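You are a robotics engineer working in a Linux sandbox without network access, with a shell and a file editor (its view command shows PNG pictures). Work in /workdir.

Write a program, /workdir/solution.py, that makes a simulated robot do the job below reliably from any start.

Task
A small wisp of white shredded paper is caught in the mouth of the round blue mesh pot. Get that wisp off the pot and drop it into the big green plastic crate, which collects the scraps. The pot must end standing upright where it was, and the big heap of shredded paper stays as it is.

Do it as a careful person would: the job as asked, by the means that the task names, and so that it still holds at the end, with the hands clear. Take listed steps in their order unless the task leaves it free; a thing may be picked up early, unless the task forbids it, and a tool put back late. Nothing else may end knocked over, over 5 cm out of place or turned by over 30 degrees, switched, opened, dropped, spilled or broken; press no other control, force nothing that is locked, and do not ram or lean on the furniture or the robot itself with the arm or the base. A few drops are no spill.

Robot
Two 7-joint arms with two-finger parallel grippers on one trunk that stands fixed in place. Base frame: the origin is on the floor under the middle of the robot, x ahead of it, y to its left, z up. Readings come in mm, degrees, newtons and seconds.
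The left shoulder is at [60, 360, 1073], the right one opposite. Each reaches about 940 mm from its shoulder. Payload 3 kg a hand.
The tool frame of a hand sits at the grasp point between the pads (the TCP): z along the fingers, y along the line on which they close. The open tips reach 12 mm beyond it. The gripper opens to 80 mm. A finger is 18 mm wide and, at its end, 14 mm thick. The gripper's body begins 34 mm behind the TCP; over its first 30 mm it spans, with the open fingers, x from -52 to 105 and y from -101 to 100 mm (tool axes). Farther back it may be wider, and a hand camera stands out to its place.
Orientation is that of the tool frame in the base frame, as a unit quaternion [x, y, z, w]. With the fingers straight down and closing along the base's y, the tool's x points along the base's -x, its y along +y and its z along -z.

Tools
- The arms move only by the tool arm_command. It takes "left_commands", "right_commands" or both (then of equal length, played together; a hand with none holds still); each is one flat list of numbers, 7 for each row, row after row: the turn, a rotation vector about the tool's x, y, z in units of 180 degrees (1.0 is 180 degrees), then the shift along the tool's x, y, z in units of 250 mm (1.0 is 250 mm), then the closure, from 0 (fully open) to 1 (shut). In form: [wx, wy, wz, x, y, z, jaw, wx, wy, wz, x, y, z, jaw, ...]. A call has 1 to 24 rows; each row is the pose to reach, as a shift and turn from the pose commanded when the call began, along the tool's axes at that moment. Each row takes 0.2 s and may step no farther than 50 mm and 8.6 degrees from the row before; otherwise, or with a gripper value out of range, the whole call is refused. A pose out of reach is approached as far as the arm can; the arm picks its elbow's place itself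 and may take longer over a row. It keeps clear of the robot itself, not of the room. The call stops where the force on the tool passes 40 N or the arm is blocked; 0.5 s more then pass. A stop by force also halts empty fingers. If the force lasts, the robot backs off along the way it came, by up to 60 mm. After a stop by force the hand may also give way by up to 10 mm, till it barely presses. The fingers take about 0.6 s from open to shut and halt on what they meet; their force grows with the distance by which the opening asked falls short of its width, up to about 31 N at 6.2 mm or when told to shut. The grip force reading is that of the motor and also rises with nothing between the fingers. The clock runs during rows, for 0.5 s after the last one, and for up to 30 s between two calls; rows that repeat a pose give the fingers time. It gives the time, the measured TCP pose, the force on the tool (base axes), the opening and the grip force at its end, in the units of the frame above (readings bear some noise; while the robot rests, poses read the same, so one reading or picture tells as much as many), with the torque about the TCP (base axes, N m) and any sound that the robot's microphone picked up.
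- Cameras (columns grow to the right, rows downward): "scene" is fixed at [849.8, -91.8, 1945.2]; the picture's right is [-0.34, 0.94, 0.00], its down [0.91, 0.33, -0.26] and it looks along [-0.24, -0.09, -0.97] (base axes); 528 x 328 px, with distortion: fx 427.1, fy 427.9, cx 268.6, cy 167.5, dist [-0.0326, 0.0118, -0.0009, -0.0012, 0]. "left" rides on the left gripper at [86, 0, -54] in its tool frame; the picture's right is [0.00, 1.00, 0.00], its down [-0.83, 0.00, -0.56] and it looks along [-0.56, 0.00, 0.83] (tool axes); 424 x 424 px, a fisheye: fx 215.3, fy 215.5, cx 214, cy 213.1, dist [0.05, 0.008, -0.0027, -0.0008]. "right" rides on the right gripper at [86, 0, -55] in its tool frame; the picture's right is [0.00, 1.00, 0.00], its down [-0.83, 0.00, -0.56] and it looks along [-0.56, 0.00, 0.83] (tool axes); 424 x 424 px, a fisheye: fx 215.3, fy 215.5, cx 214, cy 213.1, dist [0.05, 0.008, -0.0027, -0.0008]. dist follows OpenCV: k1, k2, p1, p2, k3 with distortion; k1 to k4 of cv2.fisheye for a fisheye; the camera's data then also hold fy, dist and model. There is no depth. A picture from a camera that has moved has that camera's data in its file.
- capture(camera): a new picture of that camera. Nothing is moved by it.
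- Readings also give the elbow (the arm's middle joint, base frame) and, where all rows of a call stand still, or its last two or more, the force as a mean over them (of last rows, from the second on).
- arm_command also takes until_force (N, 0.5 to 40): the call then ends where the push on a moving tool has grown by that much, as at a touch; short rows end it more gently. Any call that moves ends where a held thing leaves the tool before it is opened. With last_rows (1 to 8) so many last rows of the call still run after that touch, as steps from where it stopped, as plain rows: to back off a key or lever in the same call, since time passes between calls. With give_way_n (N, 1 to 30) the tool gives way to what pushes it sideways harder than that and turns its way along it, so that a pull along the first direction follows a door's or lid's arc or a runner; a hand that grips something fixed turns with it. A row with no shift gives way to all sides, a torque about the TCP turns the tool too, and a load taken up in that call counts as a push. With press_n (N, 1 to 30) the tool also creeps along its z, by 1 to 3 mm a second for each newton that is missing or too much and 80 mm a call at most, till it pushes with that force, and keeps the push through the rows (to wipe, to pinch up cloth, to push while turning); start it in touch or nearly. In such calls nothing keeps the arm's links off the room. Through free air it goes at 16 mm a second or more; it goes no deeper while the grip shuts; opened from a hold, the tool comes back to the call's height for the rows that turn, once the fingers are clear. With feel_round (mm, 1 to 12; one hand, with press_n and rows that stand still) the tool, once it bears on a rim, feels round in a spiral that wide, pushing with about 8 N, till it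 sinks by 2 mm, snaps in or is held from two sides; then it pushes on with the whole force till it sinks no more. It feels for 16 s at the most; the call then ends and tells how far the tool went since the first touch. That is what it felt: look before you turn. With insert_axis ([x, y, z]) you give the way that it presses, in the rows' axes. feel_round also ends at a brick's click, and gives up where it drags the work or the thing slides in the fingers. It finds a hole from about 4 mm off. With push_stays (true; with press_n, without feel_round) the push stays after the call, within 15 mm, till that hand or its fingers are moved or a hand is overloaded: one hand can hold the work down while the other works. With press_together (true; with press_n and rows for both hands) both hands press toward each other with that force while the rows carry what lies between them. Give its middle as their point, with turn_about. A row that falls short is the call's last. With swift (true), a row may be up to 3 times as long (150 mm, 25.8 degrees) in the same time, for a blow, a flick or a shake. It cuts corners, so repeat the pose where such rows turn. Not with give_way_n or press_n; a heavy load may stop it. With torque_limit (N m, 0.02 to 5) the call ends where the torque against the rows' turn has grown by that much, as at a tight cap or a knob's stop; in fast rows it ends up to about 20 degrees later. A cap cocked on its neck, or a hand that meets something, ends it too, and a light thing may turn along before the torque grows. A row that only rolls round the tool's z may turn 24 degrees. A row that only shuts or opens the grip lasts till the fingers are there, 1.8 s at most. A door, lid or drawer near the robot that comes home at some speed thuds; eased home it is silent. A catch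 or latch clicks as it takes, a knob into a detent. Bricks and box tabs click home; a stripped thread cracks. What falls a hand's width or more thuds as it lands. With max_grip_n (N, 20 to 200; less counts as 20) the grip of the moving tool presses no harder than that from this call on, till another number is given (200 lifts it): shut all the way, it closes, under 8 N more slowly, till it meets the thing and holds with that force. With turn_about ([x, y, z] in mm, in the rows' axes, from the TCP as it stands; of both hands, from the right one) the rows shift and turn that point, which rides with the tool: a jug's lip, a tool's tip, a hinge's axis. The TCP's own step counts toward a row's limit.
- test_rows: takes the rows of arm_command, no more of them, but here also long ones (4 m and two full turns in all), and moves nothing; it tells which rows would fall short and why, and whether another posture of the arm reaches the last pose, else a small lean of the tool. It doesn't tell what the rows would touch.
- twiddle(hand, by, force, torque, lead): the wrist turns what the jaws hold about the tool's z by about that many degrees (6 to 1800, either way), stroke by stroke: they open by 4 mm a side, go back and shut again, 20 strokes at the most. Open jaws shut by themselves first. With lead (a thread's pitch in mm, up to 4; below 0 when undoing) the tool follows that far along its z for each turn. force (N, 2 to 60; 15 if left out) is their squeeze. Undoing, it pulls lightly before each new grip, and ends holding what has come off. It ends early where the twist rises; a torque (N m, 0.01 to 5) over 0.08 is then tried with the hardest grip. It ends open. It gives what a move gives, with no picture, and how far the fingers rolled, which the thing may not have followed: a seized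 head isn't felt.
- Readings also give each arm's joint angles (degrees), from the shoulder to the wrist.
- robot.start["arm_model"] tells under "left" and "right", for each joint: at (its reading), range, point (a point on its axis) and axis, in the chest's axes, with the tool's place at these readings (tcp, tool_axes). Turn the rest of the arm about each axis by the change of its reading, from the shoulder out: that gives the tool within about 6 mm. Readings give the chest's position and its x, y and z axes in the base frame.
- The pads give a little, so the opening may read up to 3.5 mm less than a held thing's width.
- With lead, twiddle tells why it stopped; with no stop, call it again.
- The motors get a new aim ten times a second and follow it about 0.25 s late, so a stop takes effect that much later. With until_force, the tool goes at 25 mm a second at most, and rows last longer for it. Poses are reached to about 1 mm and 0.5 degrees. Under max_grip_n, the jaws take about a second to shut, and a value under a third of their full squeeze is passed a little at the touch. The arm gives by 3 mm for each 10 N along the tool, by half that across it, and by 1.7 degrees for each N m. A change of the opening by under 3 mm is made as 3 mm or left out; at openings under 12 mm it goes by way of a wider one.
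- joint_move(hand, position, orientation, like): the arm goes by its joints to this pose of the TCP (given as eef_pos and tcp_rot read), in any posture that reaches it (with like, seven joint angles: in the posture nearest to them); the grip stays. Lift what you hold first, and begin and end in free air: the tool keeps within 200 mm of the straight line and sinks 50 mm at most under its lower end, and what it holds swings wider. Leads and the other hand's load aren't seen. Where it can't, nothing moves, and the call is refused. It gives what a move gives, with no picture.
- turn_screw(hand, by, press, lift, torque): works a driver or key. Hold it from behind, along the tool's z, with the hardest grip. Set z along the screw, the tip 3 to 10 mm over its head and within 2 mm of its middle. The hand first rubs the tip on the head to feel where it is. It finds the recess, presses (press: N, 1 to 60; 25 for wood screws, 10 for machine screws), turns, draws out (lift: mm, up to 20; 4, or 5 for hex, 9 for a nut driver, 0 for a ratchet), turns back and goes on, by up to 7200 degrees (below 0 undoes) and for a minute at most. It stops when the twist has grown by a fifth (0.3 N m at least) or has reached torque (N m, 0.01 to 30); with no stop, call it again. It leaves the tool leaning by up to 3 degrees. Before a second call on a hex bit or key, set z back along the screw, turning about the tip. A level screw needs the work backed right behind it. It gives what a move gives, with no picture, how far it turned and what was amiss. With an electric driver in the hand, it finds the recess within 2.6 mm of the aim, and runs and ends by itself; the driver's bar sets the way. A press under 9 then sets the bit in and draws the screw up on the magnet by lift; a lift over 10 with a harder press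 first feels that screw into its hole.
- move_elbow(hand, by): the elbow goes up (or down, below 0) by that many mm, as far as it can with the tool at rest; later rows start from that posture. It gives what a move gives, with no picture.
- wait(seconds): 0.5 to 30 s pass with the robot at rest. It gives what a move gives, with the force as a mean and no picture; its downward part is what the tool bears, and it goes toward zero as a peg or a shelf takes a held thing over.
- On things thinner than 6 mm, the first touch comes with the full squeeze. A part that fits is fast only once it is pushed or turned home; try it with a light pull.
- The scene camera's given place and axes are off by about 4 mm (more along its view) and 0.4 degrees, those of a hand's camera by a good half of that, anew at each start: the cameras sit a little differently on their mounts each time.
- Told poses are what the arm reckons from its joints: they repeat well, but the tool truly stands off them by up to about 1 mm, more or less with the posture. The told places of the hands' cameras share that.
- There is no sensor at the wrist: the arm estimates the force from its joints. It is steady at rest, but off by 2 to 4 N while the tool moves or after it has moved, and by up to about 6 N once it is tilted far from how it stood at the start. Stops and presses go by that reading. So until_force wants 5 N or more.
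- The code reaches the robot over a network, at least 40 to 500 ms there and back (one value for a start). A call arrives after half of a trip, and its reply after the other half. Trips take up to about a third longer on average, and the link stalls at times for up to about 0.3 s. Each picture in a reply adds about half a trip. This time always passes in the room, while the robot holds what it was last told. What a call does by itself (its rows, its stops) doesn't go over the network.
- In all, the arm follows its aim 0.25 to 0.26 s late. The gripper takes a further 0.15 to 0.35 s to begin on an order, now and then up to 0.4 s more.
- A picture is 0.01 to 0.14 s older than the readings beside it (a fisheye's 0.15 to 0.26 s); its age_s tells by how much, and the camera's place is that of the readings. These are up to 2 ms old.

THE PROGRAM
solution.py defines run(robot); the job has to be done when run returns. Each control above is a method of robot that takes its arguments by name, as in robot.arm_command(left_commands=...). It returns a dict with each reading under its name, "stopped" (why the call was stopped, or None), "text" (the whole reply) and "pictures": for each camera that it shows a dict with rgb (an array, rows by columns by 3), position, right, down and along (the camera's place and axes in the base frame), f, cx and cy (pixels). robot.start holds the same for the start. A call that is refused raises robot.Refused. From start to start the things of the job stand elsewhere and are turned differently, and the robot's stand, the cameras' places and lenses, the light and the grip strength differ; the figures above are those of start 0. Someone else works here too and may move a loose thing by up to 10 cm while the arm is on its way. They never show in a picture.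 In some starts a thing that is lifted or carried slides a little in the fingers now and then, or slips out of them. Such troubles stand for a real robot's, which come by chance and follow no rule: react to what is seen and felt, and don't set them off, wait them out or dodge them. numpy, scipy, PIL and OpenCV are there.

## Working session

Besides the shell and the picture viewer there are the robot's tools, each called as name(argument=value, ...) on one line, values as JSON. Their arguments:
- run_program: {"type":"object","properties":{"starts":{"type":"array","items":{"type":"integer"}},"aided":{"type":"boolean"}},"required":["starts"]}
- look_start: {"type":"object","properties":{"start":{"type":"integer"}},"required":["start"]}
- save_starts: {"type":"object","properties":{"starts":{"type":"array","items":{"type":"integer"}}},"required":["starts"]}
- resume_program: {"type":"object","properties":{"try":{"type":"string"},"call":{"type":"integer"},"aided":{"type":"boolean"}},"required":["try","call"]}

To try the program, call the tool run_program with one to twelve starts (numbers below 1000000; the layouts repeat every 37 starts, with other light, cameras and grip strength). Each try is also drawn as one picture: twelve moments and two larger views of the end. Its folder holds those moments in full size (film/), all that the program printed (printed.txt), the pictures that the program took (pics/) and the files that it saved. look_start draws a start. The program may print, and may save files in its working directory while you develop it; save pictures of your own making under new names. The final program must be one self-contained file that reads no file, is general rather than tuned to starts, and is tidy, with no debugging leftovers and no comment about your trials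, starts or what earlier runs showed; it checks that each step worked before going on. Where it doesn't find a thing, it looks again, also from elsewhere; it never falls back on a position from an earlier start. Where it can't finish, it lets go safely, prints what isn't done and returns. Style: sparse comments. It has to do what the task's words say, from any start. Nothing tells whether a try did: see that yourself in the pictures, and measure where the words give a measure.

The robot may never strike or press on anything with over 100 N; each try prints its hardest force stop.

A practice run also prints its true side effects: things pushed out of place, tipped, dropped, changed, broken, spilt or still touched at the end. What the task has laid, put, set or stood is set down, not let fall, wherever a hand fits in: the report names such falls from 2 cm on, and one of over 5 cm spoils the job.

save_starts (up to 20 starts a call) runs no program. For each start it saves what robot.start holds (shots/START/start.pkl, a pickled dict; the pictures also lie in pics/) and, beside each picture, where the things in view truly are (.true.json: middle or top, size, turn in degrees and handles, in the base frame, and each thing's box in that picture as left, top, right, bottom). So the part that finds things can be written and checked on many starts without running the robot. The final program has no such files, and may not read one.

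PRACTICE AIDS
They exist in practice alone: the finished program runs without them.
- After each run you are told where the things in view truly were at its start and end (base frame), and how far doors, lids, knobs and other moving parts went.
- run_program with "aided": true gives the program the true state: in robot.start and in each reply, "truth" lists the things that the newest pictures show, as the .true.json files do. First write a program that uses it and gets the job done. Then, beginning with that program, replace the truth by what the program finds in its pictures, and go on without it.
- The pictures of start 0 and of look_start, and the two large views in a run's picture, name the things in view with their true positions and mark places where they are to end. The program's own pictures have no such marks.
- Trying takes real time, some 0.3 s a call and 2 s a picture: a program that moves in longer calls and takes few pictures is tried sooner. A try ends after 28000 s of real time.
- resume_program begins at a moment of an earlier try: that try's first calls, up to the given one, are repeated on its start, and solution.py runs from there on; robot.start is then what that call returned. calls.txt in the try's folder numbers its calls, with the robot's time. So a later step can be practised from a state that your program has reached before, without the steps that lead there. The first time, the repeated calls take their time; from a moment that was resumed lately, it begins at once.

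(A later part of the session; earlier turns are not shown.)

View /workdir/v/a.png

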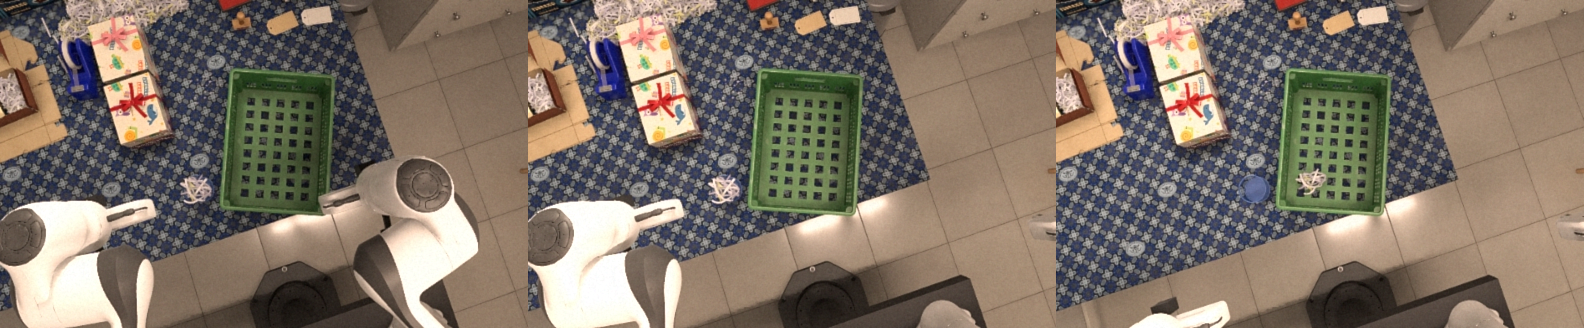

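```bash
cd /workdir && ls && wc -l solution.py && cat solution.py
```

```text
base.py
data.py
mont.py
pics
runs
shots
show.py
solution.py
start0
t1.py
t2.py
t3.py
t4.py
t5.py
t6.py
t7.py
t8.py
tab.py
v
682 solution.py
"""Take the wisp of shredded paper off the blue mesh pot and drop it into the green crate."""
from collections import namedtuple
from itertools import combinations, product

import cv2
import numpy as np
from scipy import ndimage
from scipy.optimize import least_squares
from scipy.spatial import ConvexHull
from scipy.spatial.transform import Rotation

# Lengths in mm, angles in degrees.
CRATE_HALF = np.array([200.0, 150.0])
CRATE_HEIGHT, CRATE_WALL, CRATE_FLOOR = 170, 15, 15
POT_RADIUS, POT_HEIGHT = 40, 98
TIP = 12
HAND_CAMERA = np.array([86.0, 0.0, -54.0])
WRIST_BACK, WRIST_ASIDE, WRIST_REACH = 207, 88, 705
MARGIN = 15
RIM_GAP = 5.5
PLAIN = 0.25
TRIES = 8
UP = np.array([0.0, 0.0, 1.0])
DOWN = Rotation.from_quat([0, 1, 0, 0])
CLOTH_TINT = np.exp([0.0, 0.14, 0.37])

Blob = namedtuple("Blob", "view rays ray spread solidity")
Wisp = namedtuple("Wisp", "centre footprint")
Plan = namedtuple("Plan", "cost pos rot")


class Setback(Exception):
    """A step went wrong and can be tried again."""


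class Unfinished(Exception):
    """The job cannot be finished."""


def unit(v):
    return v / np.maximum(np.linalg.norm(v, axis=-1, keepdims=True), 1e-9)


def apart(a, b):
    return np.linalg.norm(np.asarray(a)[..., :2] - np.asarray(b)[..., :2], axis=-1)


def direction(angle):
    return np.array([np.cos(np.radians(angle)), np.sin(np.radians(angle))])


def bearing(v):
    return np.degrees(np.arctan2(v[1], v[0]))


def grid(*axes):
    return np.stack(np.meshgrid(*axes, indexing="ij"), -1).astype(float)


def at_height(xy, z):
    return np.concatenate([xy[..., :2], np.broadcast_to(z, xy.shape[:-1])[..., None]], -1)


def attitude(yaw, lean=0.0, toward=0.0):
    """Fingers down, turned by yaw, their tips then swung by lean toward a bearing."""
    swing = Rotation.from_rotvec(np.append(direction(toward - 90) * lean, 0), degrees=True)
    return swing * Rotation.from_euler("z", yaw, degrees=True) * DOWN


def blend(a, b, shares):
    """Attitudes between a and b, never turning through the wrist's far side."""
    ends = []
    for rot in (a, b):
        fingers = rot.apply(UP)
        swing = unit(np.cross(-UP, fingers)) * np.arccos(np.clip(-fingers[2], -1, 1))
        yaw = (Rotation.from_rotvec(-swing) * rot * DOWN.inv()).as_rotvec()[2]
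        ends.append(np.append(swing, yaw))
    mixed = ends[0] + np.outer(shares, ends[1] - ends[0])
    return Rotation.from_rotvec(mixed[:, :3]) * Rotation.from_rotvec(np.outer(mixed[:, 3], UP)) * DOWN


def white_level(rgb):
    """A camera's colour cast and brightness, taken from the blue tablecloth."""
    soft = cv2.GaussianBlur(rgb.astype(np.float32), (0, 0), 4) + 2
    blueness = np.minimum(np.log(soft[..., 2] / soft[..., 0]), 2 * np.log(soft[..., 2] / soft[..., 1]))
    lit = soft.max(2) > 25
    cloth = lit & (abs(blueness - np.percentile(blueness[lit], 96) + 0.05) < 0.12)
    return np.median(soft[cloth], 0) / CLOTH_TINT


class View:
    """A picture, sorted by colour, with its camera's geometry."""

    def __init__(self, picture, white):
        self.eye = np.array(picture["position"], float)
        self.axes = np.array([picture[k] for k in ("right", "down", "along")], float)
        self.focal = np.array([picture["f"], picture.get("fy", picture["f"])], float)
        self.middle = np.array([picture["cx"], picture["cy"]], float)
        self.dist = np.array(picture.get("dist", np.zeros(5)), float)
        self.fisheye = picture.get("model") == "fisheye"
        rgb = (cv2.GaussianBlur(picture["rgb"].astype(np.float32), (0, 0), 0.8) + 2) / white
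        self.light = np.log(rgb[..., 0])
        self.warmth = np.log(rgb[..., 0] / rgb[..., 2])
        greenness = np.log(rgb[..., 1] / rgb[..., 0])
        self.pale = (self.warmth > -0.085) & (greenness < 0.07) & (rgb[..., 0] > 1.2)
        self.green = (greenness > 0.15) & (greenness + self.warmth > 0.2) & (rgb[..., 1] > 0.35)
        bluish = (self.warmth < -0.12) & (rgb[..., 2] > 0.5)
        self.cloth = cv2.morphologyEx(bluish.astype(np.uint8), cv2.MORPH_CLOSE, np.ones((7, 7))) > 0

    def bend(self, angle):
        return np.polyval(np.append(self.dist[3::-1], 1), angle ** 2)

    def rays(self, pixels):
        flat = (np.asarray(pixels, float) - self.middle) / self.focal
        if self.fisheye:
            angle = radius = np.linalg.norm(flat, axis=1)
            for _ in range(8):
                angle = radius / self.bend(angle)
            return np.c_[unit(flat) * np.sin(angle)[:, None], np.cos(angle)] @ self.axes
        flat = cv2.undistortPoints(flat[:, None], np.eye(3), self.dist)[:, 0]
        return unit(at_height(flat, 1.0)) @ self.axes

    def pixels(self, points):
        local = (points - self.eye) @ self.axes.T
        if self.fisheye:
            angle = np.arctan2(np.linalg.norm(local[:, :2], axis=1), local[:, 2])
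            angle = np.minimum(angle, np.pi / 2)
            flat = unit(local[:, :2]) * (angle * self.bend(angle))[:, None]
        else:
            flat = cv2.projectPoints(local, np.zeros(3), np.zeros(3), np.eye(3), self.dist)[0][:, 0]
        return flat * self.focal + self.middle

    def shows(self, layer, points):
        """The layer's value where each point is seen; zero outside the picture."""
        columns, rows = self.pixels(points.reshape(-1, 3)).T
        found = ndimage.map_coordinates(layer.astype(np.float32), [rows, columns], order=0)
        return found.reshape(points.shape[:-1]).astype(layer.dtype)

    def on_plane(self, rays, z):
        return self.eye + rays * ((z - self.eye[2]) / np.minimum(rays[..., 2:], -1e-3))

    def white_blobs(self):
        labels, _ = ndimage.label(self.pale, np.ones((3, 3)))
        blobs = []
        for label in np.flatnonzero(np.bincount(labels.ravel())[1:] >= 30) + 1:
            mask = labels == label
            if mask.mean() > 0.1 or np.median(self.warmth[mask]) > 0.12:
                continue
            pixels = np.argwhere(mask)[:, ::-1]
            rays = self.rays(pixels)
            spread = np.sqrt(abs(np.linalg.eigvalsh(np.cov(rays.T))[1:]))
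            hull = cv2.contourArea(cv2.convexHull(pixels.astype(np.int32)))
            blobs.append(Blob(self, rays, unit(rays.mean(0)), spread, len(pixels) / max(hull, 1)))
        return blobs

    def crate_outline(self):
        contours, _ = cv2.findContours(self.green.astype(np.uint8), cv2.RETR_EXTERNAL, cv2.CHAIN_APPROX_NONE)
        outline = max(contours, key=cv2.contourArea, default=None)
        if outline is None or cv2.contourArea(outline) < 1000:
            return None
        rays = self.rays(outline[:: 1 + len(outline) // 150, 0])
        rays = rays[rays[:, 2] < -0.15]
        return rays if len(rays) > 30 else None


def meeting_point(eyes, rays):
    across = [np.eye(3) - np.outer(ray, ray) for ray in rays]
    return np.linalg.lstsq(sum(across), sum(m @ eye for m, eye in zip(across, eyes)), rcond=None)[0]


def could_be_wisp(blob, point):
    offset = point - blob.view.eye
    distance = offset @ blob.ray
    narrow, wide = blob.spread * distance
    return np.linalg.norm(offset - distance * blob.ray) < 10 + 0.01 * distance and 6.5 < narrow and 12 < wide < 32


def sight_wisps(views):
    """White things of the wisp's size that at least two views agree on: (centre, blobs)."""
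    blobs = [blob for view in views for blob in view.white_blobs()]
    found = []
    for a, b in combinations(blobs, 2):
        if a.view is b.view or a.ray @ b.ray > np.cos(np.radians(8)):
            continue
        point = meeting_point([a.view.eye, b.view.eye], [a.ray, b.ray])
        if could_be_wisp(a, point) and could_be_wisp(b, point):
            seen = [blob for blob in blobs if could_be_wisp(blob, point)]
            point = meeting_point([blob.view.eye for blob in seen], [blob.ray for blob in seen])
            if all(np.linalg.norm(point - other) > 30 for other, _ in found):
                found.append((point, seen))
    return found


def sight_pot(views, near, table, radius):
    """The middle of the pot's bottom, a plain blue disc on the patterned cloth; or None."""
    step = 2
    offsets = grid(*[np.arange(-radius - POT_RADIUS, radius + POT_RADIUS + 1, step)] * 2)
    points = at_height(near[:2] + offsets, table + 4)
    disc = apart(grid(*[np.arange(-POT_RADIUS, POT_RADIUS + 1, step)] * 2), [0, 0]) < POT_RADIUS - 1
    disc = (disc / disc.sum()).astype(np.float32)
    score = np.zeros(offsets.shape[:2])
    for view in views:
        clear = view.shows(~ndimage.binary_dilation(view.pale | view.green, iterations=3), points)
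        light = cv2.GaussianBlur(view.shows(view.light, points), (0, 0), 1.2)
        seen, mean, square, warmth = (cv2.filter2D(clear * layer, -1, disc, borderType=cv2.BORDER_CONSTANT)
                                      for layer in (np.float32(1), light, light ** 2, view.shows(view.warmth, points)))
        mean, square, warmth = np.array([mean, square, warmth]) / np.maximum(seen, 1e-3)
        plain = 1 - np.sqrt(np.maximum(square - mean ** 2, 0)) / PLAIN
        score += np.where((seen > 0.35) & (warmth < -0.28) & (plain > 0), plain * seen, 0)
    score[apart(offsets, [0, 0]) > radius] = 0
    best = np.unravel_index(score.argmax(), score.shape)
    return points[best][:2] if score[best] > 0.05 else None


def bare_cloth(views, xy, table):
    points = at_height(xy, table)
    return np.any([view.shows(view.cloth, points) for view in views], 0)


class Crate:
    def __init__(self, x, y, yaw, table):
        self.centre, self.yaw, self.table = np.array([x, y]), yaw, table
        self.rim = table + CRATE_HEIGHT
        self.axes = np.array([direction(yaw), direction(yaw + 90)])
        self.corners = self.centre + (grid([-1, 1], [-1, 1]).reshape(4, 2) * CRATE_HALF) @ self.axes

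    def outside(self, points):
        """Level distance from the outer walls, negative within them."""
        beyond = abs((points[..., :2] - self.centre) @ self.axes.T) - CRATE_HALF
        return np.linalg.norm(np.maximum(beyond, 0), axis=-1) + np.minimum(beyond.max(-1), 0)

    def holds(self, point):
        return self.outside(point) < -25 and self.table < point[2] < self.rim - 40

    def shift_from(self, other):
        return apart(self.corners[:, None], other.corners).min(1).max()

    def misfit(self, view, outline):
        """How far each outline ray passes outside the silhouette; about mm for a near camera."""
        soles = at_height(self.centre + 0.975 * (self.corners - self.centre), self.table)
        feet = view.on_plane(unit(soles - view.eye), self.rim)
        sides = ConvexHull(np.vstack([self.corners, feet[:, :2]]), qhull_options="QJ").equations
        points = view.on_plane(outline, self.rim)
        gaps = (points[:, :2] @ sides[:, :2].T + sides[:, 2]).max(1)
        return gaps * np.sqrt(-outline[:, 2]) * 700 / (400 + np.linalg.norm(points - view.eye, axis=1))


def sight_crate(views, table=None):
    """Fit the crate to its green outlines, with the table's height if that is not known; or None."""
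    outlines = [(view, rays) for view in views if (rays := view.crate_outline()) is not None]
    if len(outlines) < (2 if table is None else 1):
        return None
    known = [] if table is None else [table]

    def misfits(pose):
        crate = Crate(*pose, *known)
        gaps = np.concatenate([crate.misfit(view, rays) for view, rays in outlines])
        # Outline inside the silhouette may just be something in front of the crate.
        return np.where(gaps > 0, gaps, 6 * np.tanh(gaps / 6))

    lowest_eye = min(view.eye[2] for view, _ in outlines)
    fits = []
    for height, yaw in product(known or lowest_eye - np.array([400, 550]), range(0, 180, 30)):
        middle = np.median([view.on_plane(unit(rays.mean(0)), height + 100) for view, rays in outlines], 0)
        start = [*middle[:2], yaw, height][:4 - len(known)]
        fit = least_squares(misfits, start, loss="soft_l1", f_scale=3, max_nfev=40)
        crate = Crate(*fit.x, *known)
        if crate.rim < lowest_eye - 30 and np.mean(abs(fit.fun) < 4) > 0.4 and np.mean(fit.fun > 15) < 0.05:
            fits.append((fit.cost, crate))
    return min(fits, key=lambda fit: fit[0], default=(0, None))[1]


class Arm:
    """One arm, moved in straight lines."""

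    FINGERS = np.vstack([grid([-9, 9], np.linspace(-half, half, 7), [z]).reshape(-1, 3)
                         for half, z in ((54, TIP), (68, -12))])
    BODY = grid(np.linspace(-52, 105, 7), np.linspace(-101, 101, 8), [-34, -60, -85, -110]).reshape(-1, 3)

    def __init__(self, robot, side):
        self.robot, self.side = robot, side
        self.shoulder = np.add(robot.start["chest position"], robot.start["arm_model"][side]["point"][0])
        self.jaw = 0.0
        self.read(robot.start)

    def read(self, reply):
        self.pos = np.array(reply[self.side + "_eef_pos"], float)
        self.rot = Rotation.from_quat(reply[self.side + "_tcp_rot"])
        self.opening = reply[self.side + "_gripper_width"]

    def heading(self, point):
        return bearing(point[:2] - self.shoulder[:2])

    def wrist(self, pos, rot):
        fingers = rot.apply(UP)
        back = self.shoulder - pos
        return pos - WRIST_BACK * fingers + WRIST_ASIDE * unit(back - (back @ fingers)[..., None] * fingers)

    def reaches(self, pos, rot):
        return np.linalg.norm(self.wrist(pos, rot) - self.shoulder, axis=-1) < WRIST_REACH

    def shape(self, pos, rot):
        """The open hand, the wrist and the forearm as balls: offsets from the TCP, and radii."""
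        hand = rot.apply(np.vstack([self.FINGERS, self.BODY]))
        neck = rot.apply(np.outer([-140, -190, -240], UP))
        wrist = self.wrist(pos, rot)
        forearm = wrist - pos + np.outer([0, 70, 140, 210], unit(self.shoulder - wrist))
        return np.vstack([hand, neck, forearm]), np.repeat([0, 55, 65], [len(hand), len(neck), len(forearm)])

    def play(self, rows, **options):
        """Send rows of (position, attitude, jaw); gives why the call stopped, if it did."""
        back = self.rot.inv()
        numbers = [float(n) for pos, rot, jaw in rows
                   for n in (*(back * rot).as_rotvec() / np.pi, *back.apply(pos - self.pos) / 250, jaw)]
        reply = self.robot.arm_command(**{self.side + "_commands": numbers}, **options)
        self.read(reply)
        return reply["stopped"]

    def move(self, pos, rot=None, step=35, **options):
        rot = self.rot if rot is None else rot
        path = blend(self.rot, rot, np.linspace(0, 1, 11))
        turn = 10 * np.degrees((path[:-1].inv() * path[1:]).magnitude().max())
        count = int(max(np.linalg.norm(pos - self.pos) / step, turn / 7)) + 1
        shares = np.append(np.arange(1, count + 1) / count, 1)
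        rows = [(self.pos + share * (pos - self.pos), turned, self.jaw)
                for share, turned in zip(shares, blend(self.rot, rot, shares))]
< truncated lines 348-383 >
...ures from all cameras; renews the crate's place and tells whether it was seen."""
        self.views = [self.view(camera) for camera in ("scene", "left", "right")]
        crate = sight_crate(self.views, self.table)
        if crate:
            self.crate, self.table = crate, crate.table
        if self.pot is not None:
            self.track_pot(self.views)
        return crate is not None

    def track_pot(self, views):
        pot = sight_pot(views, self.pot, self.table)
        if pot is not None:
            self.pot = pot
        return pot is not None

    def outlooks(self):
        """Look from here, then with the arms out of the way, then from several places over the table."""
        yield self.look_round()
        for arm in self.arms:
            self.park(arm)
        yield self.look_round()
        for x, y in ((520, 200), (520, -200), (680, 50), (680, -200), (620, 400)):
            self.use(self.arms[y < 0])
            self.travel(self.arm, np.array([x, y, self.arm.shoulder[2] + 100]), attitude(0))
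            yield self.look_round()

    def safe_height(self, arm, rot):
        """The TCP height at which hand and wisp pass over everything on the table."""
        if self.crate is None:
            return arm.shoulder[2]
        offsets, radii = arm.shape(arm.pos, rot)
        return self.crate.rim + 35 + max(30, (radii - offsets[:, 2]).max())

    def travel(self, arm, pos, rot, step=35):
        """Up, across and, if pos is higher than that, on to it; ends above anything lower."""
        safe = max(self.safe_height(arm, turned) for turned in blend(arm.rot, rot, np.linspace(0, 1, 5)))
        if arm.pos[2] < safe - 5:
            arm.move(at_height(arm.pos, safe), step=20)
        arm.move(at_height(pos, max(pos[2], safe)), rot, step)

    def park(self, arm):
        place = arm.shoulder + [340, 160 * np.sign(arm.shoulder[1]), 150]
        if np.linalg.norm(arm.pos - place) > 10:
            self.travel(arm, place, attitude(0))

    def use(self, arm):
        self.arm = arm
        self.park(self.arms[arm is self.arms[0]])

    def lowest(self, arm, spots, rot):
        """The lowest TCP height over each spot at which the arm clears the crate's walls and the pot."""
        offsets, radii = arm.shape(at_height(spots.mean(0), self.table + 80), rot)
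        xy = spots[:, None] + offsets[:, :2]
        at_wall = abs(self.crate.outside(xy) + CRATE_WALL / 2) < CRATE_WALL / 2 + MARGIN + radii
        ground = np.where(at_wall, self.crate.rim + 10, self.table + 2)
        at_pot = apart(xy, self.pot) < POT_RADIUS + MARGIN + radii
        ground = np.where(at_pot, np.maximum(ground, self.table + POT_HEIGHT + RIM_GAP), ground)
        return (ground + radii - offsets[:, 2]).max(1)

    def clutter(self, arm, pos, rot):
        """The share of the hand's low parts that would not be over bare cloth."""
        points = pos + arm.shape(pos, rot)[0]
        return np.mean((points[:, 2] < self.table + CRATE_HEIGHT) & ~bare_cloth(self.views, points, self.table))

    def within_reach(self, arm, pos, rot):
        return arm.reaches(pos, rot) & arm.reaches(at_height(pos, self.safe_height(arm, rot)), rot)

    def free_spot(self, arm, near):
        """A pose with the fingertips on bare cloth and room for the hand."""
        spots = (self.pot + grid(*[np.arange(-300, 301, 25)] * 2)).reshape(-1, 2)
        spots = spots[(self.crate.outside(spots) > 130) & (apart(spots, self.pot) > 150)]
        for spot in spots[np.argsort(apart(spots, near))]:
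            pos, rot = at_height(spot, self.table + TIP), attitude(arm.heading(spot))
            if (self.within_reach(arm, pos, rot) and self.lowest(arm, spot[None], rot)[0] < pos[2] + 5
                    and self.clutter(arm, pos, rot) < 0.01):
                return pos, rot
        raise Unfinished("there is no free spot on the table")

    def hover(self, plan):
        """Go above the pose that plan() gives, planning anew while things are being moved."""
        for _ in range(4):
            crate, pot = self.crate, self.pot
            pos, rot = plan()
            self.travel(self.arm, pos, rot, step=25)
            if self.look_round() and self.crate.shift_from(crate) < 12 and apart(self.pot, pot) < 20:
                return pos
        raise Setback("the crate or the pot is not seen at rest")

    def feel_table(self):
        """The cameras give heights to some mm only; passing just over the pot's rim needs better."""
        arm = self.arm
        pos = self.hover(lambda: self.free_spot(arm, self.pot))
        arm.move(pos + 70 * UP, step=20)
        arm.move(pos + 22 * UP, step=5, until_force=10)
        touched = arm.touch_down(40)
        table = arm.pos[2] - TIP
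        arm.move(pos + 70 * UP, step=20)
        if not touched or abs(table - self.table) > 15:
            raise Setback("the table was not felt where it is seen")
        self.table, self.table_felt = table, True
        self.crate = Crate(*self.crate.centre, self.crate.yaw, table)

    def plan_grasp(self, arm, wisp):
        """Across the wisp's narrow side, leaning only about the closing line; None if nothing fits."""
        plans = []
        for turn in range(-110, 111, 5):
            yaw = arm.heading(wisp.centre) + turn
            axes = np.array([direction(yaw), direction(yaw + 90)])
            along, across = axes @ wisp.footprint.T
            middle = np.percentile(along, [2, 98]).mean()
            strip = across[abs(along - middle) < 14]
            edges = np.percentile(strip if len(strip) else across, [0.5, 99.5])
            spot = np.array([middle, edges.mean()]) @ axes
            for lean in (0, -12, 12, -24, 24, -36, 36):
                rot = attitude(yaw, lean, yaw)
                pos = at_height(spot, max(self.lowest(arm, spot[None], rot)[0], wisp.centre[2] - 15))
                if pos[2] < wisp.centre[2] + 24 and self.within_reach(arm, pos, rot):
                    cost = np.ptp(edges) + 0.1 * np.ptp(across) + 0.4 * abs(lean) + 0.02 * abs(turn)
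                    plans.append(Plan(cost + pos[2] + 60 * self.clutter(arm, pos, rot), pos, rot))
        return min(plans, key=lambda plan: plan.cost, default=None)

    def plan_drop(self, arm):
        """As deep in the crate and as far from its walls as the arm gets; None if it is out of reach."""
        crate = self.crate
        spots = crate.centre + grid(np.linspace(-120, 120, 17), np.linspace(-70, 70, 11)).reshape(-1, 2) @ crate.axes
        heading = arm.heading(crate.centre)
        plans = []
        for turn, lean in product(range(-105, 106, 15), (0, 10, 20, 30, 40, 50)):
            rot = attitude(heading + turn, lean, heading)
            poses = at_height(spots, np.maximum(self.lowest(arm, spots, rot), self.table + CRATE_FLOOR + 35))
            effort = 0.5 * lean + 6 * np.degrees(0.01 * (arm.rot.inv() * rot).magnitude())
            costs = poses[:, 2] + effort + 0.6 * crate.outside(spots) + 0.05 * apart(spots, arm.pos)
            costs[~self.within_reach(arm, poses, rot)] = np.inf
            if np.isfinite(costs.min()):
                plans.append(Plan(costs.min(), poses[costs.argmin()], rot))
        return min(plans, key=lambda plan: plan.cost, default=None)

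    def choose_arm(self, centre):
        disc = Wisp(centre, centre[:2] + 35 * direction(np.arange(0, 360, 5)).T)

        def cost(arm):
            grasp = self.plan_grasp(arm, disc)
            if grasp is None:
                return 1e6 + apart(centre, arm.shoulder)
            return grasp.cost + 0.05 * apart(centre, arm.shoulder) + (0 if self.plan_drop(arm) else 100)

        self.use(min(self.arms, key=cost))

    def examine(self, guess):
        """Look at a white thing from straight above and from beside that; the wisp, or None."""
        arm, views = self.arm, []
        heading = arm.heading(guess)
        yaw = heading + np.clip((bearing(self.crate.centre - guess[:2]) - heading + 180) % 360 - 180, -100, 100)
        for aside in (0, 100):
            for lean in range(0, 51, 10):
                rot = attitude(yaw, lean, heading)
                spot = guess[:2] - aside * direction(yaw) - rot.apply(HAND_CAMERA)[:2]
                pos = at_height(spot, max(guess[2] + 135, self.safe_height(arm, rot)))
                if arm.reaches(pos, rot):
                    break
            else:
                return None
            self.travel(arm, pos, rot)
            views.append(self.view(arm.side))
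        self.look_round()
        self.views += views
        for centre, blobs in sorted(sight_wisps(views), key=lambda found: apart(found[0], guess)):
            if apart(centre, guess) < 130 and blobs[0].solidity < 0.85 and centre[2] > self.table - 10:
                return Wisp(centre, views[0].on_plane(blobs[0].rays, centre[2])[:, :2])
        return None

    def find_pot_under_wisp(self):
        for seen in self.outlooks():
            for centre, _ in sight_wisps(self.views) if seen else []:
                pot = sight_pot(self.views, centre, self.table)
                if pot is not None and apart(pot, centre) < 35 and abs(centre[2] - self.table - POT_HEIGHT) < 45:
                    self.pot, self.last_place = pot, centre
                    return
        raise Unfinished("the crate, or the pot with the wisp, was not found")

    def find_wisp(self):
        """The wisp wherever it lies now; None if that is in the crate."""
        for _ in self.outlooks():
            places = [centre for centre, _ in sight_wisps(self.views)
                      if self.table - 15 < centre[2] < self.crate.rim + 40 and apart(centre, self.last_place) < 300]
            if any(map(self.crate.holds, places)) and all(apart(place, self.pot) > 50 for place in places):
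                return None
            for place in sorted(places, key=lambda place: apart(place, self.last_place))[:2]:
                self.choose_arm(place)
                if not self.table_felt:
                    self.feel_table()
                wisp = self.examine(place)
                if wisp and apart(wisp.centre, place) > 30:
                    wisp = self.examine(wisp.centre)
                if wisp:
                    self.last_place = wisp.centre
                    return None if self.crate.holds(wisp.centre) else wisp
        raise Unfinished("the wisp is nowhere to be seen")

    def holding(self):
        arm = self.arm
        if arm.jaw < 1:
            return False
        if arm.opening > 0.6:
            return True
        view = self.view(arm.side)
        beside_pads = arm.pos + arm.rot.apply(grid(range(20, 36, 3), range(-15, 16, 3), [0, 5]).reshape(-1, 3))
        return view.shows(view.pale, beside_pads).mean() > 0.25

    def pick(self, wisp):
        arm = self.arm
        plan = self.plan_grasp(arm, wisp)
        if plan is None:
            raise Setback("the hand has no room to take the wisp")
        self.travel(arm, plan.pos, plan.rot)
        arm.move(plan.pos + 55 * UP, plan.rot, step=15)

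        view = self.view(arm.side)
        around = wisp.centre + at_height(grid(*[range(-60, 61, 2)] * 2), 0.0)
        paper = around[view.shows(view.pale, around) & (apart(around, wisp.centre) < 60)]
        if len(paper) < 150 or apart(paper.mean(0), wisp.footprint.mean(0)) > 12:
            raise Setback("the wisp has been moved")
        on_pot = self.track_pot([view]) and apart(self.pot, wisp.centre) < 60
        if self.pot_home is None:
            self.pot_home = self.pot

        arm.move(plan.pos, plan.rot, step=5, until_force=8)
        arm.grip(0.25)
        if arm.opening > 70:
            arm.grip(0.0)
            raise Setback("the fingers met something firm")
        arm.grip(1.0, rows=5)
        arm.move(plan.pos + 25 * UP, step=4)
        stood = self.pot
        if on_pot and (not self.track_pot([self.view(arm.side)]) or apart(self.pot, stood) > 9):
            self.pot = stood
            arm.move(plan.pos, step=3)
            arm.grip(0.0)
            raise Setback("the pot came along with the wisp")
        self.rise()
        if not self.holding():
            raise Setback("the fingers came up empty")

    def drop_pose(self):
        if not self.holding():
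            raise Setback("the wisp slipped out of the fingers")
        plan = self.plan_drop(self.arm)
        if plan is None:
            self.set_down()
            raise Setback("the crate is out of this arm's reach")
        return plan.pos, plan.rot

    def deliver(self):
        arm = self.arm
        self.look_round()
        pos = self.hover(self.drop_pose)
        self.last_place = pos
        if not self.holding():
            raise Setback("the wisp slipped out of the fingers")
        arm.move(pos, step=5, until_force=10)
        arm.grip(0.0, rows=5)
        self.rise()

    def set_down(self):
        """Lay the held wisp on the table, as near to the other arm as there is room."""
        arm = self.arm
        other = self.arms[arm is self.arms[0]]
        self.last_place = self.hover(lambda: self.free_spot(arm, other.shoulder))
        arm.move(self.last_place + 20 * UP, step=5, until_force=10)
        arm.grip(0.0, rows=5)

    def rise(self):
        arm = self.arm
        safe = self.safe_height(arm, arm.rot)
        if arm.pos[2] < safe - 5:
            arm.move(at_height(arm.pos, safe), step=20)

    def check_pot(self):
        for _ in self.outlooks():
            if self.track_pot(self.views):
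                if self.pot_home is not None and apart(self.pot, self.pot_home) > 45:
                    raise Unfinished("the wisp is in the crate, but the pot is not where it stood")
                return
        raise Unfinished("the wisp is in the crate, but the pot is not seen standing")

    def do(self):
        for _ in range(TRIES):
            try:
                if self.pot is None:
                    self.find_pot_under_wisp()
                self.rise()
                if not self.holding():
                    if self.arm.jaw > 0:
                        self.arm.grip(0.0)
                    wisp = self.find_wisp()
                    if wisp is None:
                        self.park(self.arm)
                        return self.check_pot()
                    self.pick(wisp)
                self.deliver()
            except Setback as setback:
                print("Trying again:", setback)
        raise Unfinished("the wisp is not in the crate")

    def let_go(self):
        steps = (lambda: self.holding() and self.set_down(), lambda: self.arm.grip(0.0), self.rise)
        for step in steps:
            try:
                step()
            except (Setback, Unfinished, self.robot.Refused) as trouble:
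                print("While letting go:", trouble)


def run(robot):
    job = Job(robot)
    try:
        job.do()
        print("Done: the wisp lies in the crate and the pot stands in its place.")
    except (Unfinished, robot.Refused) as reason:
        job.let_go()
        print("Not done:", reason)
```

```bash
cd /workdir && cat data.py t5.py base.py mont.py; ls runs | head -100
```

```text
import pickle,glob,re,numpy as np,cv2
def runs(pat='runs/00[567]_*'):
    return sorted(glob.glob(pat),key=lambda d:int(d.split('start')[-1]))
def load(d):
    o=pickle.load(open(d+'/out.pkl','rb')); V={}; T={}
    for x in o:
        for t in x.get('truth',[]): T[t['name'][:3]]=t
        for c,p in x['pictures'].items():
            V[x['tag'],c]=dict(p,truth=dict(T))
    return V
def shot(s):
    import json
    d=pickle.load(open(f'shots/{s}/start.pkl','rb')); T={}
    for c in ['scene','left','right']:
        for t in json.load(open(f'shots/{s}/pics/000_{c}.true.json'))['things']: T[t['name'][:3]]=t
    return d,T
def project(c,P):
    d=np.asarray(P,float)-c['position']; x,y,z=d@c['right'],d@c['down'],d@c['along']; k=c['dist']
    if c['model']=='fisheye':
        r=np.hypot(x,y)+1e-9; t=np.arctan2(r,z); t2=t*t
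        s=t*(1+t2*(k[0]+t2*(k[1]+t2*(k[2]+t2*k[3]))))/r; u,v=x*s,y*s
    else:
        x,y=x/z,y/z; r2=x*x+y*y; s=1+r2*(k[0]+r2*(k[1]+r2*k[4]))
        u=x*s+2*k[2]*x*y+k[3]*(r2+2*x*x); v=y*s+k[2]*(r2+2*y*y)+2*k[3]*x*y
    return np.stack([c['f']*u+c['cx'],c['fy']*v+c['cy']],-1)
def crop(c,P,half=110,n=120):
    d=np.array(P)-c['position']; d/=np.linalg.norm(d); a=np.cross(c['down'],d); a/=np.linalg.norm(a); b=np.cross(d,a)
    g=np.linspace(-half,half,n); uv=project(c,np.array(P)+g[None,:,None]*a+g[:,None,None]*b).astype(np.float32)
    return cv2.remap(c['rgb'],uv[...,0],uv[...,1],cv2.INTER_LINEAR)
import time,sys
from data import load,runs,shot
import numpy as np, solution as S
np.set_printoptions(precision=1,suppress=True,linewidth=220)
def cerr(c,t):
    if c is None: return [np.nan]*4
    return [*(c.centre-t['centre'][:2]),(c.yaw-t['yaw']+90)%180-90,c.table-760]
E={}
for d in runs():
    V=load(d); W={c:S.white_level(V['start',c]['rgb']) for c in('scene','left','right')}
    v={k:S.View(p,W[k[1]]) for k,p in V.items()}; T=V['top','left']['truth']
    st=[v['start',c] for c in W]
    t0=time.time(); c=S.sight_crate(st); E.setdefault('crate0',[]).append(cerr(c,T['del'])+[time.time()-t0])
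    for k in('up','over'):
        E.setdefault('crate '+k,[]).append(cerr(S.sight_crate([v[k,'scene'],v[k,'left'],v['parked','right']],760),T['del']))
    f=S.sight_wisps(st); g=[x for x in f if np.linalg.norm(x[0]-T['wis']['centre'])<30]
    E.setdefault('wisp0',[]).append([*(g[0][0]-T['wis']['centre']),len(g[0][1]),len(f)] if g else [np.nan]*5)
    p=S.sight_pot(st,np.array(T['wis']['centre']),c.table,40); E.setdefault('pot0',[]).append(p-T['pen']['centre'][:2] if p is not None else [np.nan]*2)
    for k in('mid','low','lift','up','end'):
        p=S.sight_pot([v[k,'left']],np.array(T['wis']['centre']),760,150); E.setdefault('pot '+k,[]).append(p-T['pen']['centre'][:2] if p is not None else [np.nan]*2)
    for k,vs in (('up3',[v['up','left'],v['up','scene'],v['parked','right']]),('end3',[v['end',c] for c in W]),('park3',[v['parked','scene'],v['parked','right'],v['hi','left']])):
        p=S.sight_pot(vs,np.array(T['wis']['centre']),760,150); E.setdefault('pot '+k,[]).append(p-T['pen']['centre'][:2] if p is not None else [np.nan]*2)
    for k,vs in (('over3',[v['over','left'],v['over','scene'],v['parked','right']]),('start',st),('low',[v['low','left']])):
        p=S.sight_pot(vs,np.array(T['wis']['centre'])+[-20,190,0],760,100); E.setdefault('nopot '+k,[]).append([0,0] if p is None else [np.nan]*2)
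    continue
    f=S.sight_wisps([v['top','left'],v['mid','left']]); g=[x for x in f if np.linalg.norm(x[0]-T['wis']['centre'])<30]
    E.setdefault('wisp near',[]).append([*(g[0][0]-T['wis']['centre']),100*g[0][1][0].solidity,*(g[0][1][0].spread*190),len(f)] if g else [np.nan]*7)
    w=V['out','left']['truth']['wis']['centre']
    f=S.sight_wisps([v['out','left'],v['over','scene'],v['end','right']]); g=[x for x in f if np.linalg.norm(x[0]-w)<30]
    E.setdefault('wisp crate',[]).append([*(g[0][0]-w),len(g[0][1]),len(f)] if g else [np.nan]*5)
    f=S.sight_wisps([v['end',c] for c in W]); g=[x for x in f if np.linalg.norm(x[0]-w)<30]
    E.setdefault('wisp end',[]).append([*(g[0][0]-w),len(g[0][1]),len(f)] if g else [np.nan]*5)
for k,a in E.items():
    a=np.array(a,float); print(k,'missing',list(np.flatnonzero(np.isnan(a[:,0]))+1),'mean',np.nanmean(a,0),'sd',np.nanstd(a,0),'min',np.nanmin(a,0),'max',np.nanmax(a,0))
import numpy as np, pickle
from scipy.spatial.transform import Rotation as Rot
DOWN=Rot.from_quat([0,1,0,0])
LOG=[]
def log(*a):
    open('log.txt','a').write(' '.join(str(x) for x in a)+'\n')
def yawed(a): return Rot.from_euler('z',a,degrees=True)*DOWN
def leaned(a,heading,t):
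    h=np.radians(heading)
    return Rot.from_rotvec(np.radians(t)*np.array([np.sin(h),-np.cos(h),0]))*yawed(a)
class Arm:
    def __init__(s,robot,hand):
        s.r=robot; s.h=hand; s.last=robot.start
        s.p=np.array(robot.start[hand+'_eef_pos'],float); s.R=Rot.from_quat(robot.start[hand+'_tcp_rot']); s.jaw=0
    def go(s,p=None,R=None,jaw=None,step=40,hold=0,**kw):
        p=s.p if p is None else p
        R=s.R if R is None else R
        jaw=s.jaw if jaw is None else jaw
        d=s.R.inv().apply(np.array(p,float)-s.p); w=(s.R.inv()*R).as_rotvec()
        n=max(1,int(np.ceil(max(np.linalg.norm(d)/step,np.degrees(np.linalg.norm(w))/8))))
        rows=[]
        for i in list(range(1,n+1))+[n]*hold:
            rows+=list(w*i/n/np.pi)+list(d*i/n/250)+[jaw]
        s.last=L=s.r.arm_command(**{s.h+'_commands':[float(x) for x in rows]},**kw)
        s.p=np.array(p,float); s.R=R; s.jaw=jaw
        h=s.h
        if L['stopped']:
            s.p=np.array(L[h+'_eef_pos']); s.R=Rot.from_quat(L[h+'_tcp_rot'])
        log(L['time'],h,np.round(p),L[h+'_eef_pos'],L[h+'_contact_force'],'w',L[h+'_gripper_width'],L[h+'_finger_force'],L['stopped'],[ (k,v) for k,v in L.items() if 'sound' in k or 'hear' in k])
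        if L['stopped']: log(L['text'])
        return s.last
T={}
OUT=[]
def see(robot,cam,tag):
    c=robot.capture(camera=cam); c['tag']=tag; OUT.append(c)
    for t in c.get('truth',[]):
        if t['name'][:3] in('wis','pen','del'):
            if t['name'][:3] not in T or T[t['name'][:3]]['centre']!=t['centre']: log('     ',tag,t['name'][:3],t['centre'],t.get('yaw'),t.get('tilt'),t.get('top_z'))
            T[t['name'][:3]]=t
    return c
import pickle,sys,cv2,numpy as np
def load(s): return pickle.load(open(f'shots/{s}/start.pkl','rb'))
def grid(ims,n):
    while len(ims)%n: ims.append(np.zeros_like(ims[0]))
    return np.vstack([np.hstack(ims[i:i+n]) for i in range(0,len(ims),n)])
if __name__=='__main__':
  for c,n in (('scene',3),('left',4),('right',4)):
    for a in range(0,36,12):
        ims=[]
        for s in range(a,a+12):
            im=load(s)['pictures'][c]['rgb'][...,::-1].copy()
            cv2.putText(im,str(s),(5,20),0,0.7,(0,0,255),2)
            ims.append(im)
        cv2.imwrite(f'v/{c}_{a}.png',grid(ims,n))
003_start0
004_start0
005_start1
005_start10
005_start11
005_start12
005_start2
005_start3
005_start4
005_start5
005_start6
005_start7
005_start8
005_start9
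006_start13
006_start14
006_start15
006_start16
006_start17
006_start18
006_start19
006_start20
006_start21
006_start22
006_start23
006_start24
007_start25
007_start26
007_start27
007_start28
007_start29
007_start30
007_start31
007_start32
007_start33
007_start34
007_start35
007_start36
008_start38
008_start39
008_start40
008_start42
008_start43
008_start44
008_start46
008_start47
008_start48
008_start49
008_start52
008_start53
```

```bash
cd /workdir && sed -n 340,392p solution.py; cp solution.py draft1.py; cat t7.py t8.py; ls runs/005_start1 runs/008_start38
```

```text
        """Creep straight down; tells whether the fingers met something."""
        rows = [(self.pos - UP * depth * share, self.rot, self.jaw) for share in np.linspace(0, 1, 25)[1:]]
        return bool(self.play(rows, until_force=6))


class Job:
    def __init__(self, robot):
        self.robot = robot
        self.arms = [Arm(robot, "left"), Arm(robot, "right")]
        self.white = {name: white_level(picture["rgb"]) for name, picture in robot.start["pictures"].items()}
        self.crate = self.table = self.pot = self.pot_home = self.last_place = None
        self.table_felt = False
        self.views = []

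    def view(self, camera):
        picture = self.robot.capture(camera=camera)["pictures"][camera]
        if camera not in self.white:
            self.white[camera] = white_level(picture["rgb"])
        return View(picture, self.white[camera])

    def look_round(self):
        """New pictures from all cameras; renews the crate's place and tells whether it was seen."""
        self.views = [self.view(camera) for camera in ("scene", "left", "right")]
        crate = sight_crate(self.views, self.table)
        if crate:
            self.crate, self.table = crate, crate.table
        if self.pot is not None:
            self.track_pot(self.views)
        return crate is not None

    def track_pot(self, views):
        pot = sight_pot(views, self.pot, self.table)
        if pot is not None:
            self.pot = pot
        return pot is not None

    def outlooks(self):
        """Look from here, then with the arms out of the way, then from several places over the table."""
        yield self.look_round()
        for arm in self.arms:
            self.park(arm)
        yield self.look_round()
        for x, y in ((520, 200), (520, -200), (680, 50), (680, -200), (620, 400)):
            self.use(self.arms[y < 0])
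            self.travel(self.arm, np.array([x, y, self.arm.shoulder[2] + 100]), attitude(0))
            yield self.look_round()

    def safe_height(self, arm, rot):
        """The TCP height at which hand and wisp pass over everything on the table."""
        if self.crate is None:
            return arm.shoulder[2]
        offsets, radii = arm.shape(arm.pos, rot)
from data import load,runs,shot
import numpy as np, solution as S, cv2,sys
from mont import grid
ims=[]
R=runs()
for i in (8,25,35):
    V=load(R[i-1]); W={c:S.white_level(V['start',c]['rgb']) for c in('scene','left','right')}
    pot=np.array(V['top','left']['truth']['pen']['centre'][:2]); P=S.at_height(pot+S.grid(*[np.arange(-150,150,1.5)]*2),764.)
    rows=[[],[]]
    for k in [('start','left'),('start','scene'),('start','right'),('hi','left'),('mid','left'),('low','left'),('lift','left'),('up','left'),('end','left')]:
        x=S.View(V[k],W[k[1]]); rows[0].append(np.dstack([x.shows(V[k]['rgb'][...,j],P) for j in (2,1,0)]))
        rows[1].append(cv2.cvtColor(np.clip((x.shows(x.warmth,P)+1.1)*220,0,255).astype(np.uint8),cv2.COLOR_GRAY2BGR))
    ims+=rows[0]+rows[1]
cv2.imwrite('v/a.png',grid(ims,9))
from data import load,runs,shot
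import numpy as np, solution as S, cv2,sys
np.set_printoptions(precision=2,suppress=True,linewidth=220)
R=runs(); A=[]
for i,d in enumerate(R,1):
    V=load(d); row=[]
    for c,ks in (('scene',('start','parked','up','end')),('left',('start','hi','end')),('right',('start','parked','end'))):
        w=np.log([S.white_level(V[k,c]['rgb']) for k in ks]); w=np.c_[w[:,0],w[:,0]-w[:,2]]; row+=list((w[1:]-w[0]).ravel())
    A.append(row)
    if abs(np.array(row)[1::2]).max()>0.06: print(i,np.array(row))
A=np.array(A); print(A.mean(0)); print(A.std(0))
V=load(R[24]); cv2.imwrite('v/a.png',np.hstack([V[k,'scene']['rgb'][...,::-1] for k in('start','parked','end')]))
runs/005_start1:
calls.txt
film
film.png
log.txt
out.pkl
pics
printed.txt
solution.py

runs/008_start38:
calls.txt
film
film.png
log.txt
out.pkl
pics
printed.txt
solution.py
```

View /workdir/start0/pics/000_scene.png

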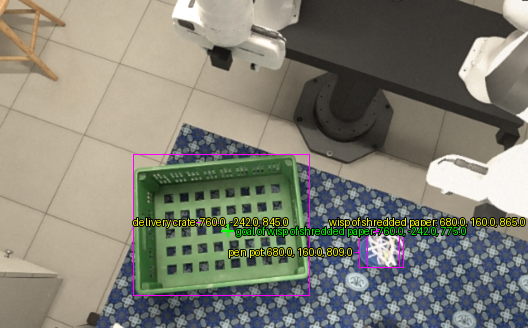

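View /workdir/start0/pics/000_left.png

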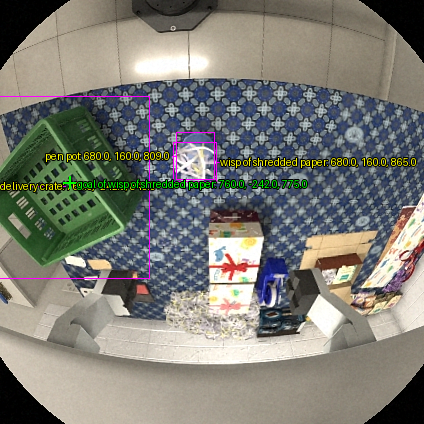

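```bash
cd /workdir && python t7.py && sed -n 325,343p solution.py
```

```text
        rows = [(self.pos + share * (pos - self.pos), turned, self.jaw)
                for share, turned in zip(shares, blend(self.rot, rot, shares))]
        for first in range(0, len(rows), 22):
            part = rows[first:first + 22]
            stopped = self.play(part, **options)
            end, turned, _ = part[-1]
            if stopped or np.linalg.norm(self.pos - end) > 5 or (self.rot.inv() * turned).magnitude() > 0.025:
                raise Setback(f"the {self.side} hand stopped short ({stopped or 'out of reach'})")

    def grip(self, jaw, rows=3):
        steps = np.append(np.linspace(self.jaw, jaw, rows + 1)[1:], [jaw] * 3)
        self.jaw = jaw
        return self.play([(self.pos, self.rot, step) for step in steps])

    def touch_down(self, depth):
        """Creep straight down; tells whether the fingers met something."""
        rows = [(self.pos - UP * depth * share, self.rot, self.jaw) for share in np.linspace(0, 1, 25)[1:]]
        return bool(self.play(rows, until_force=6))
```

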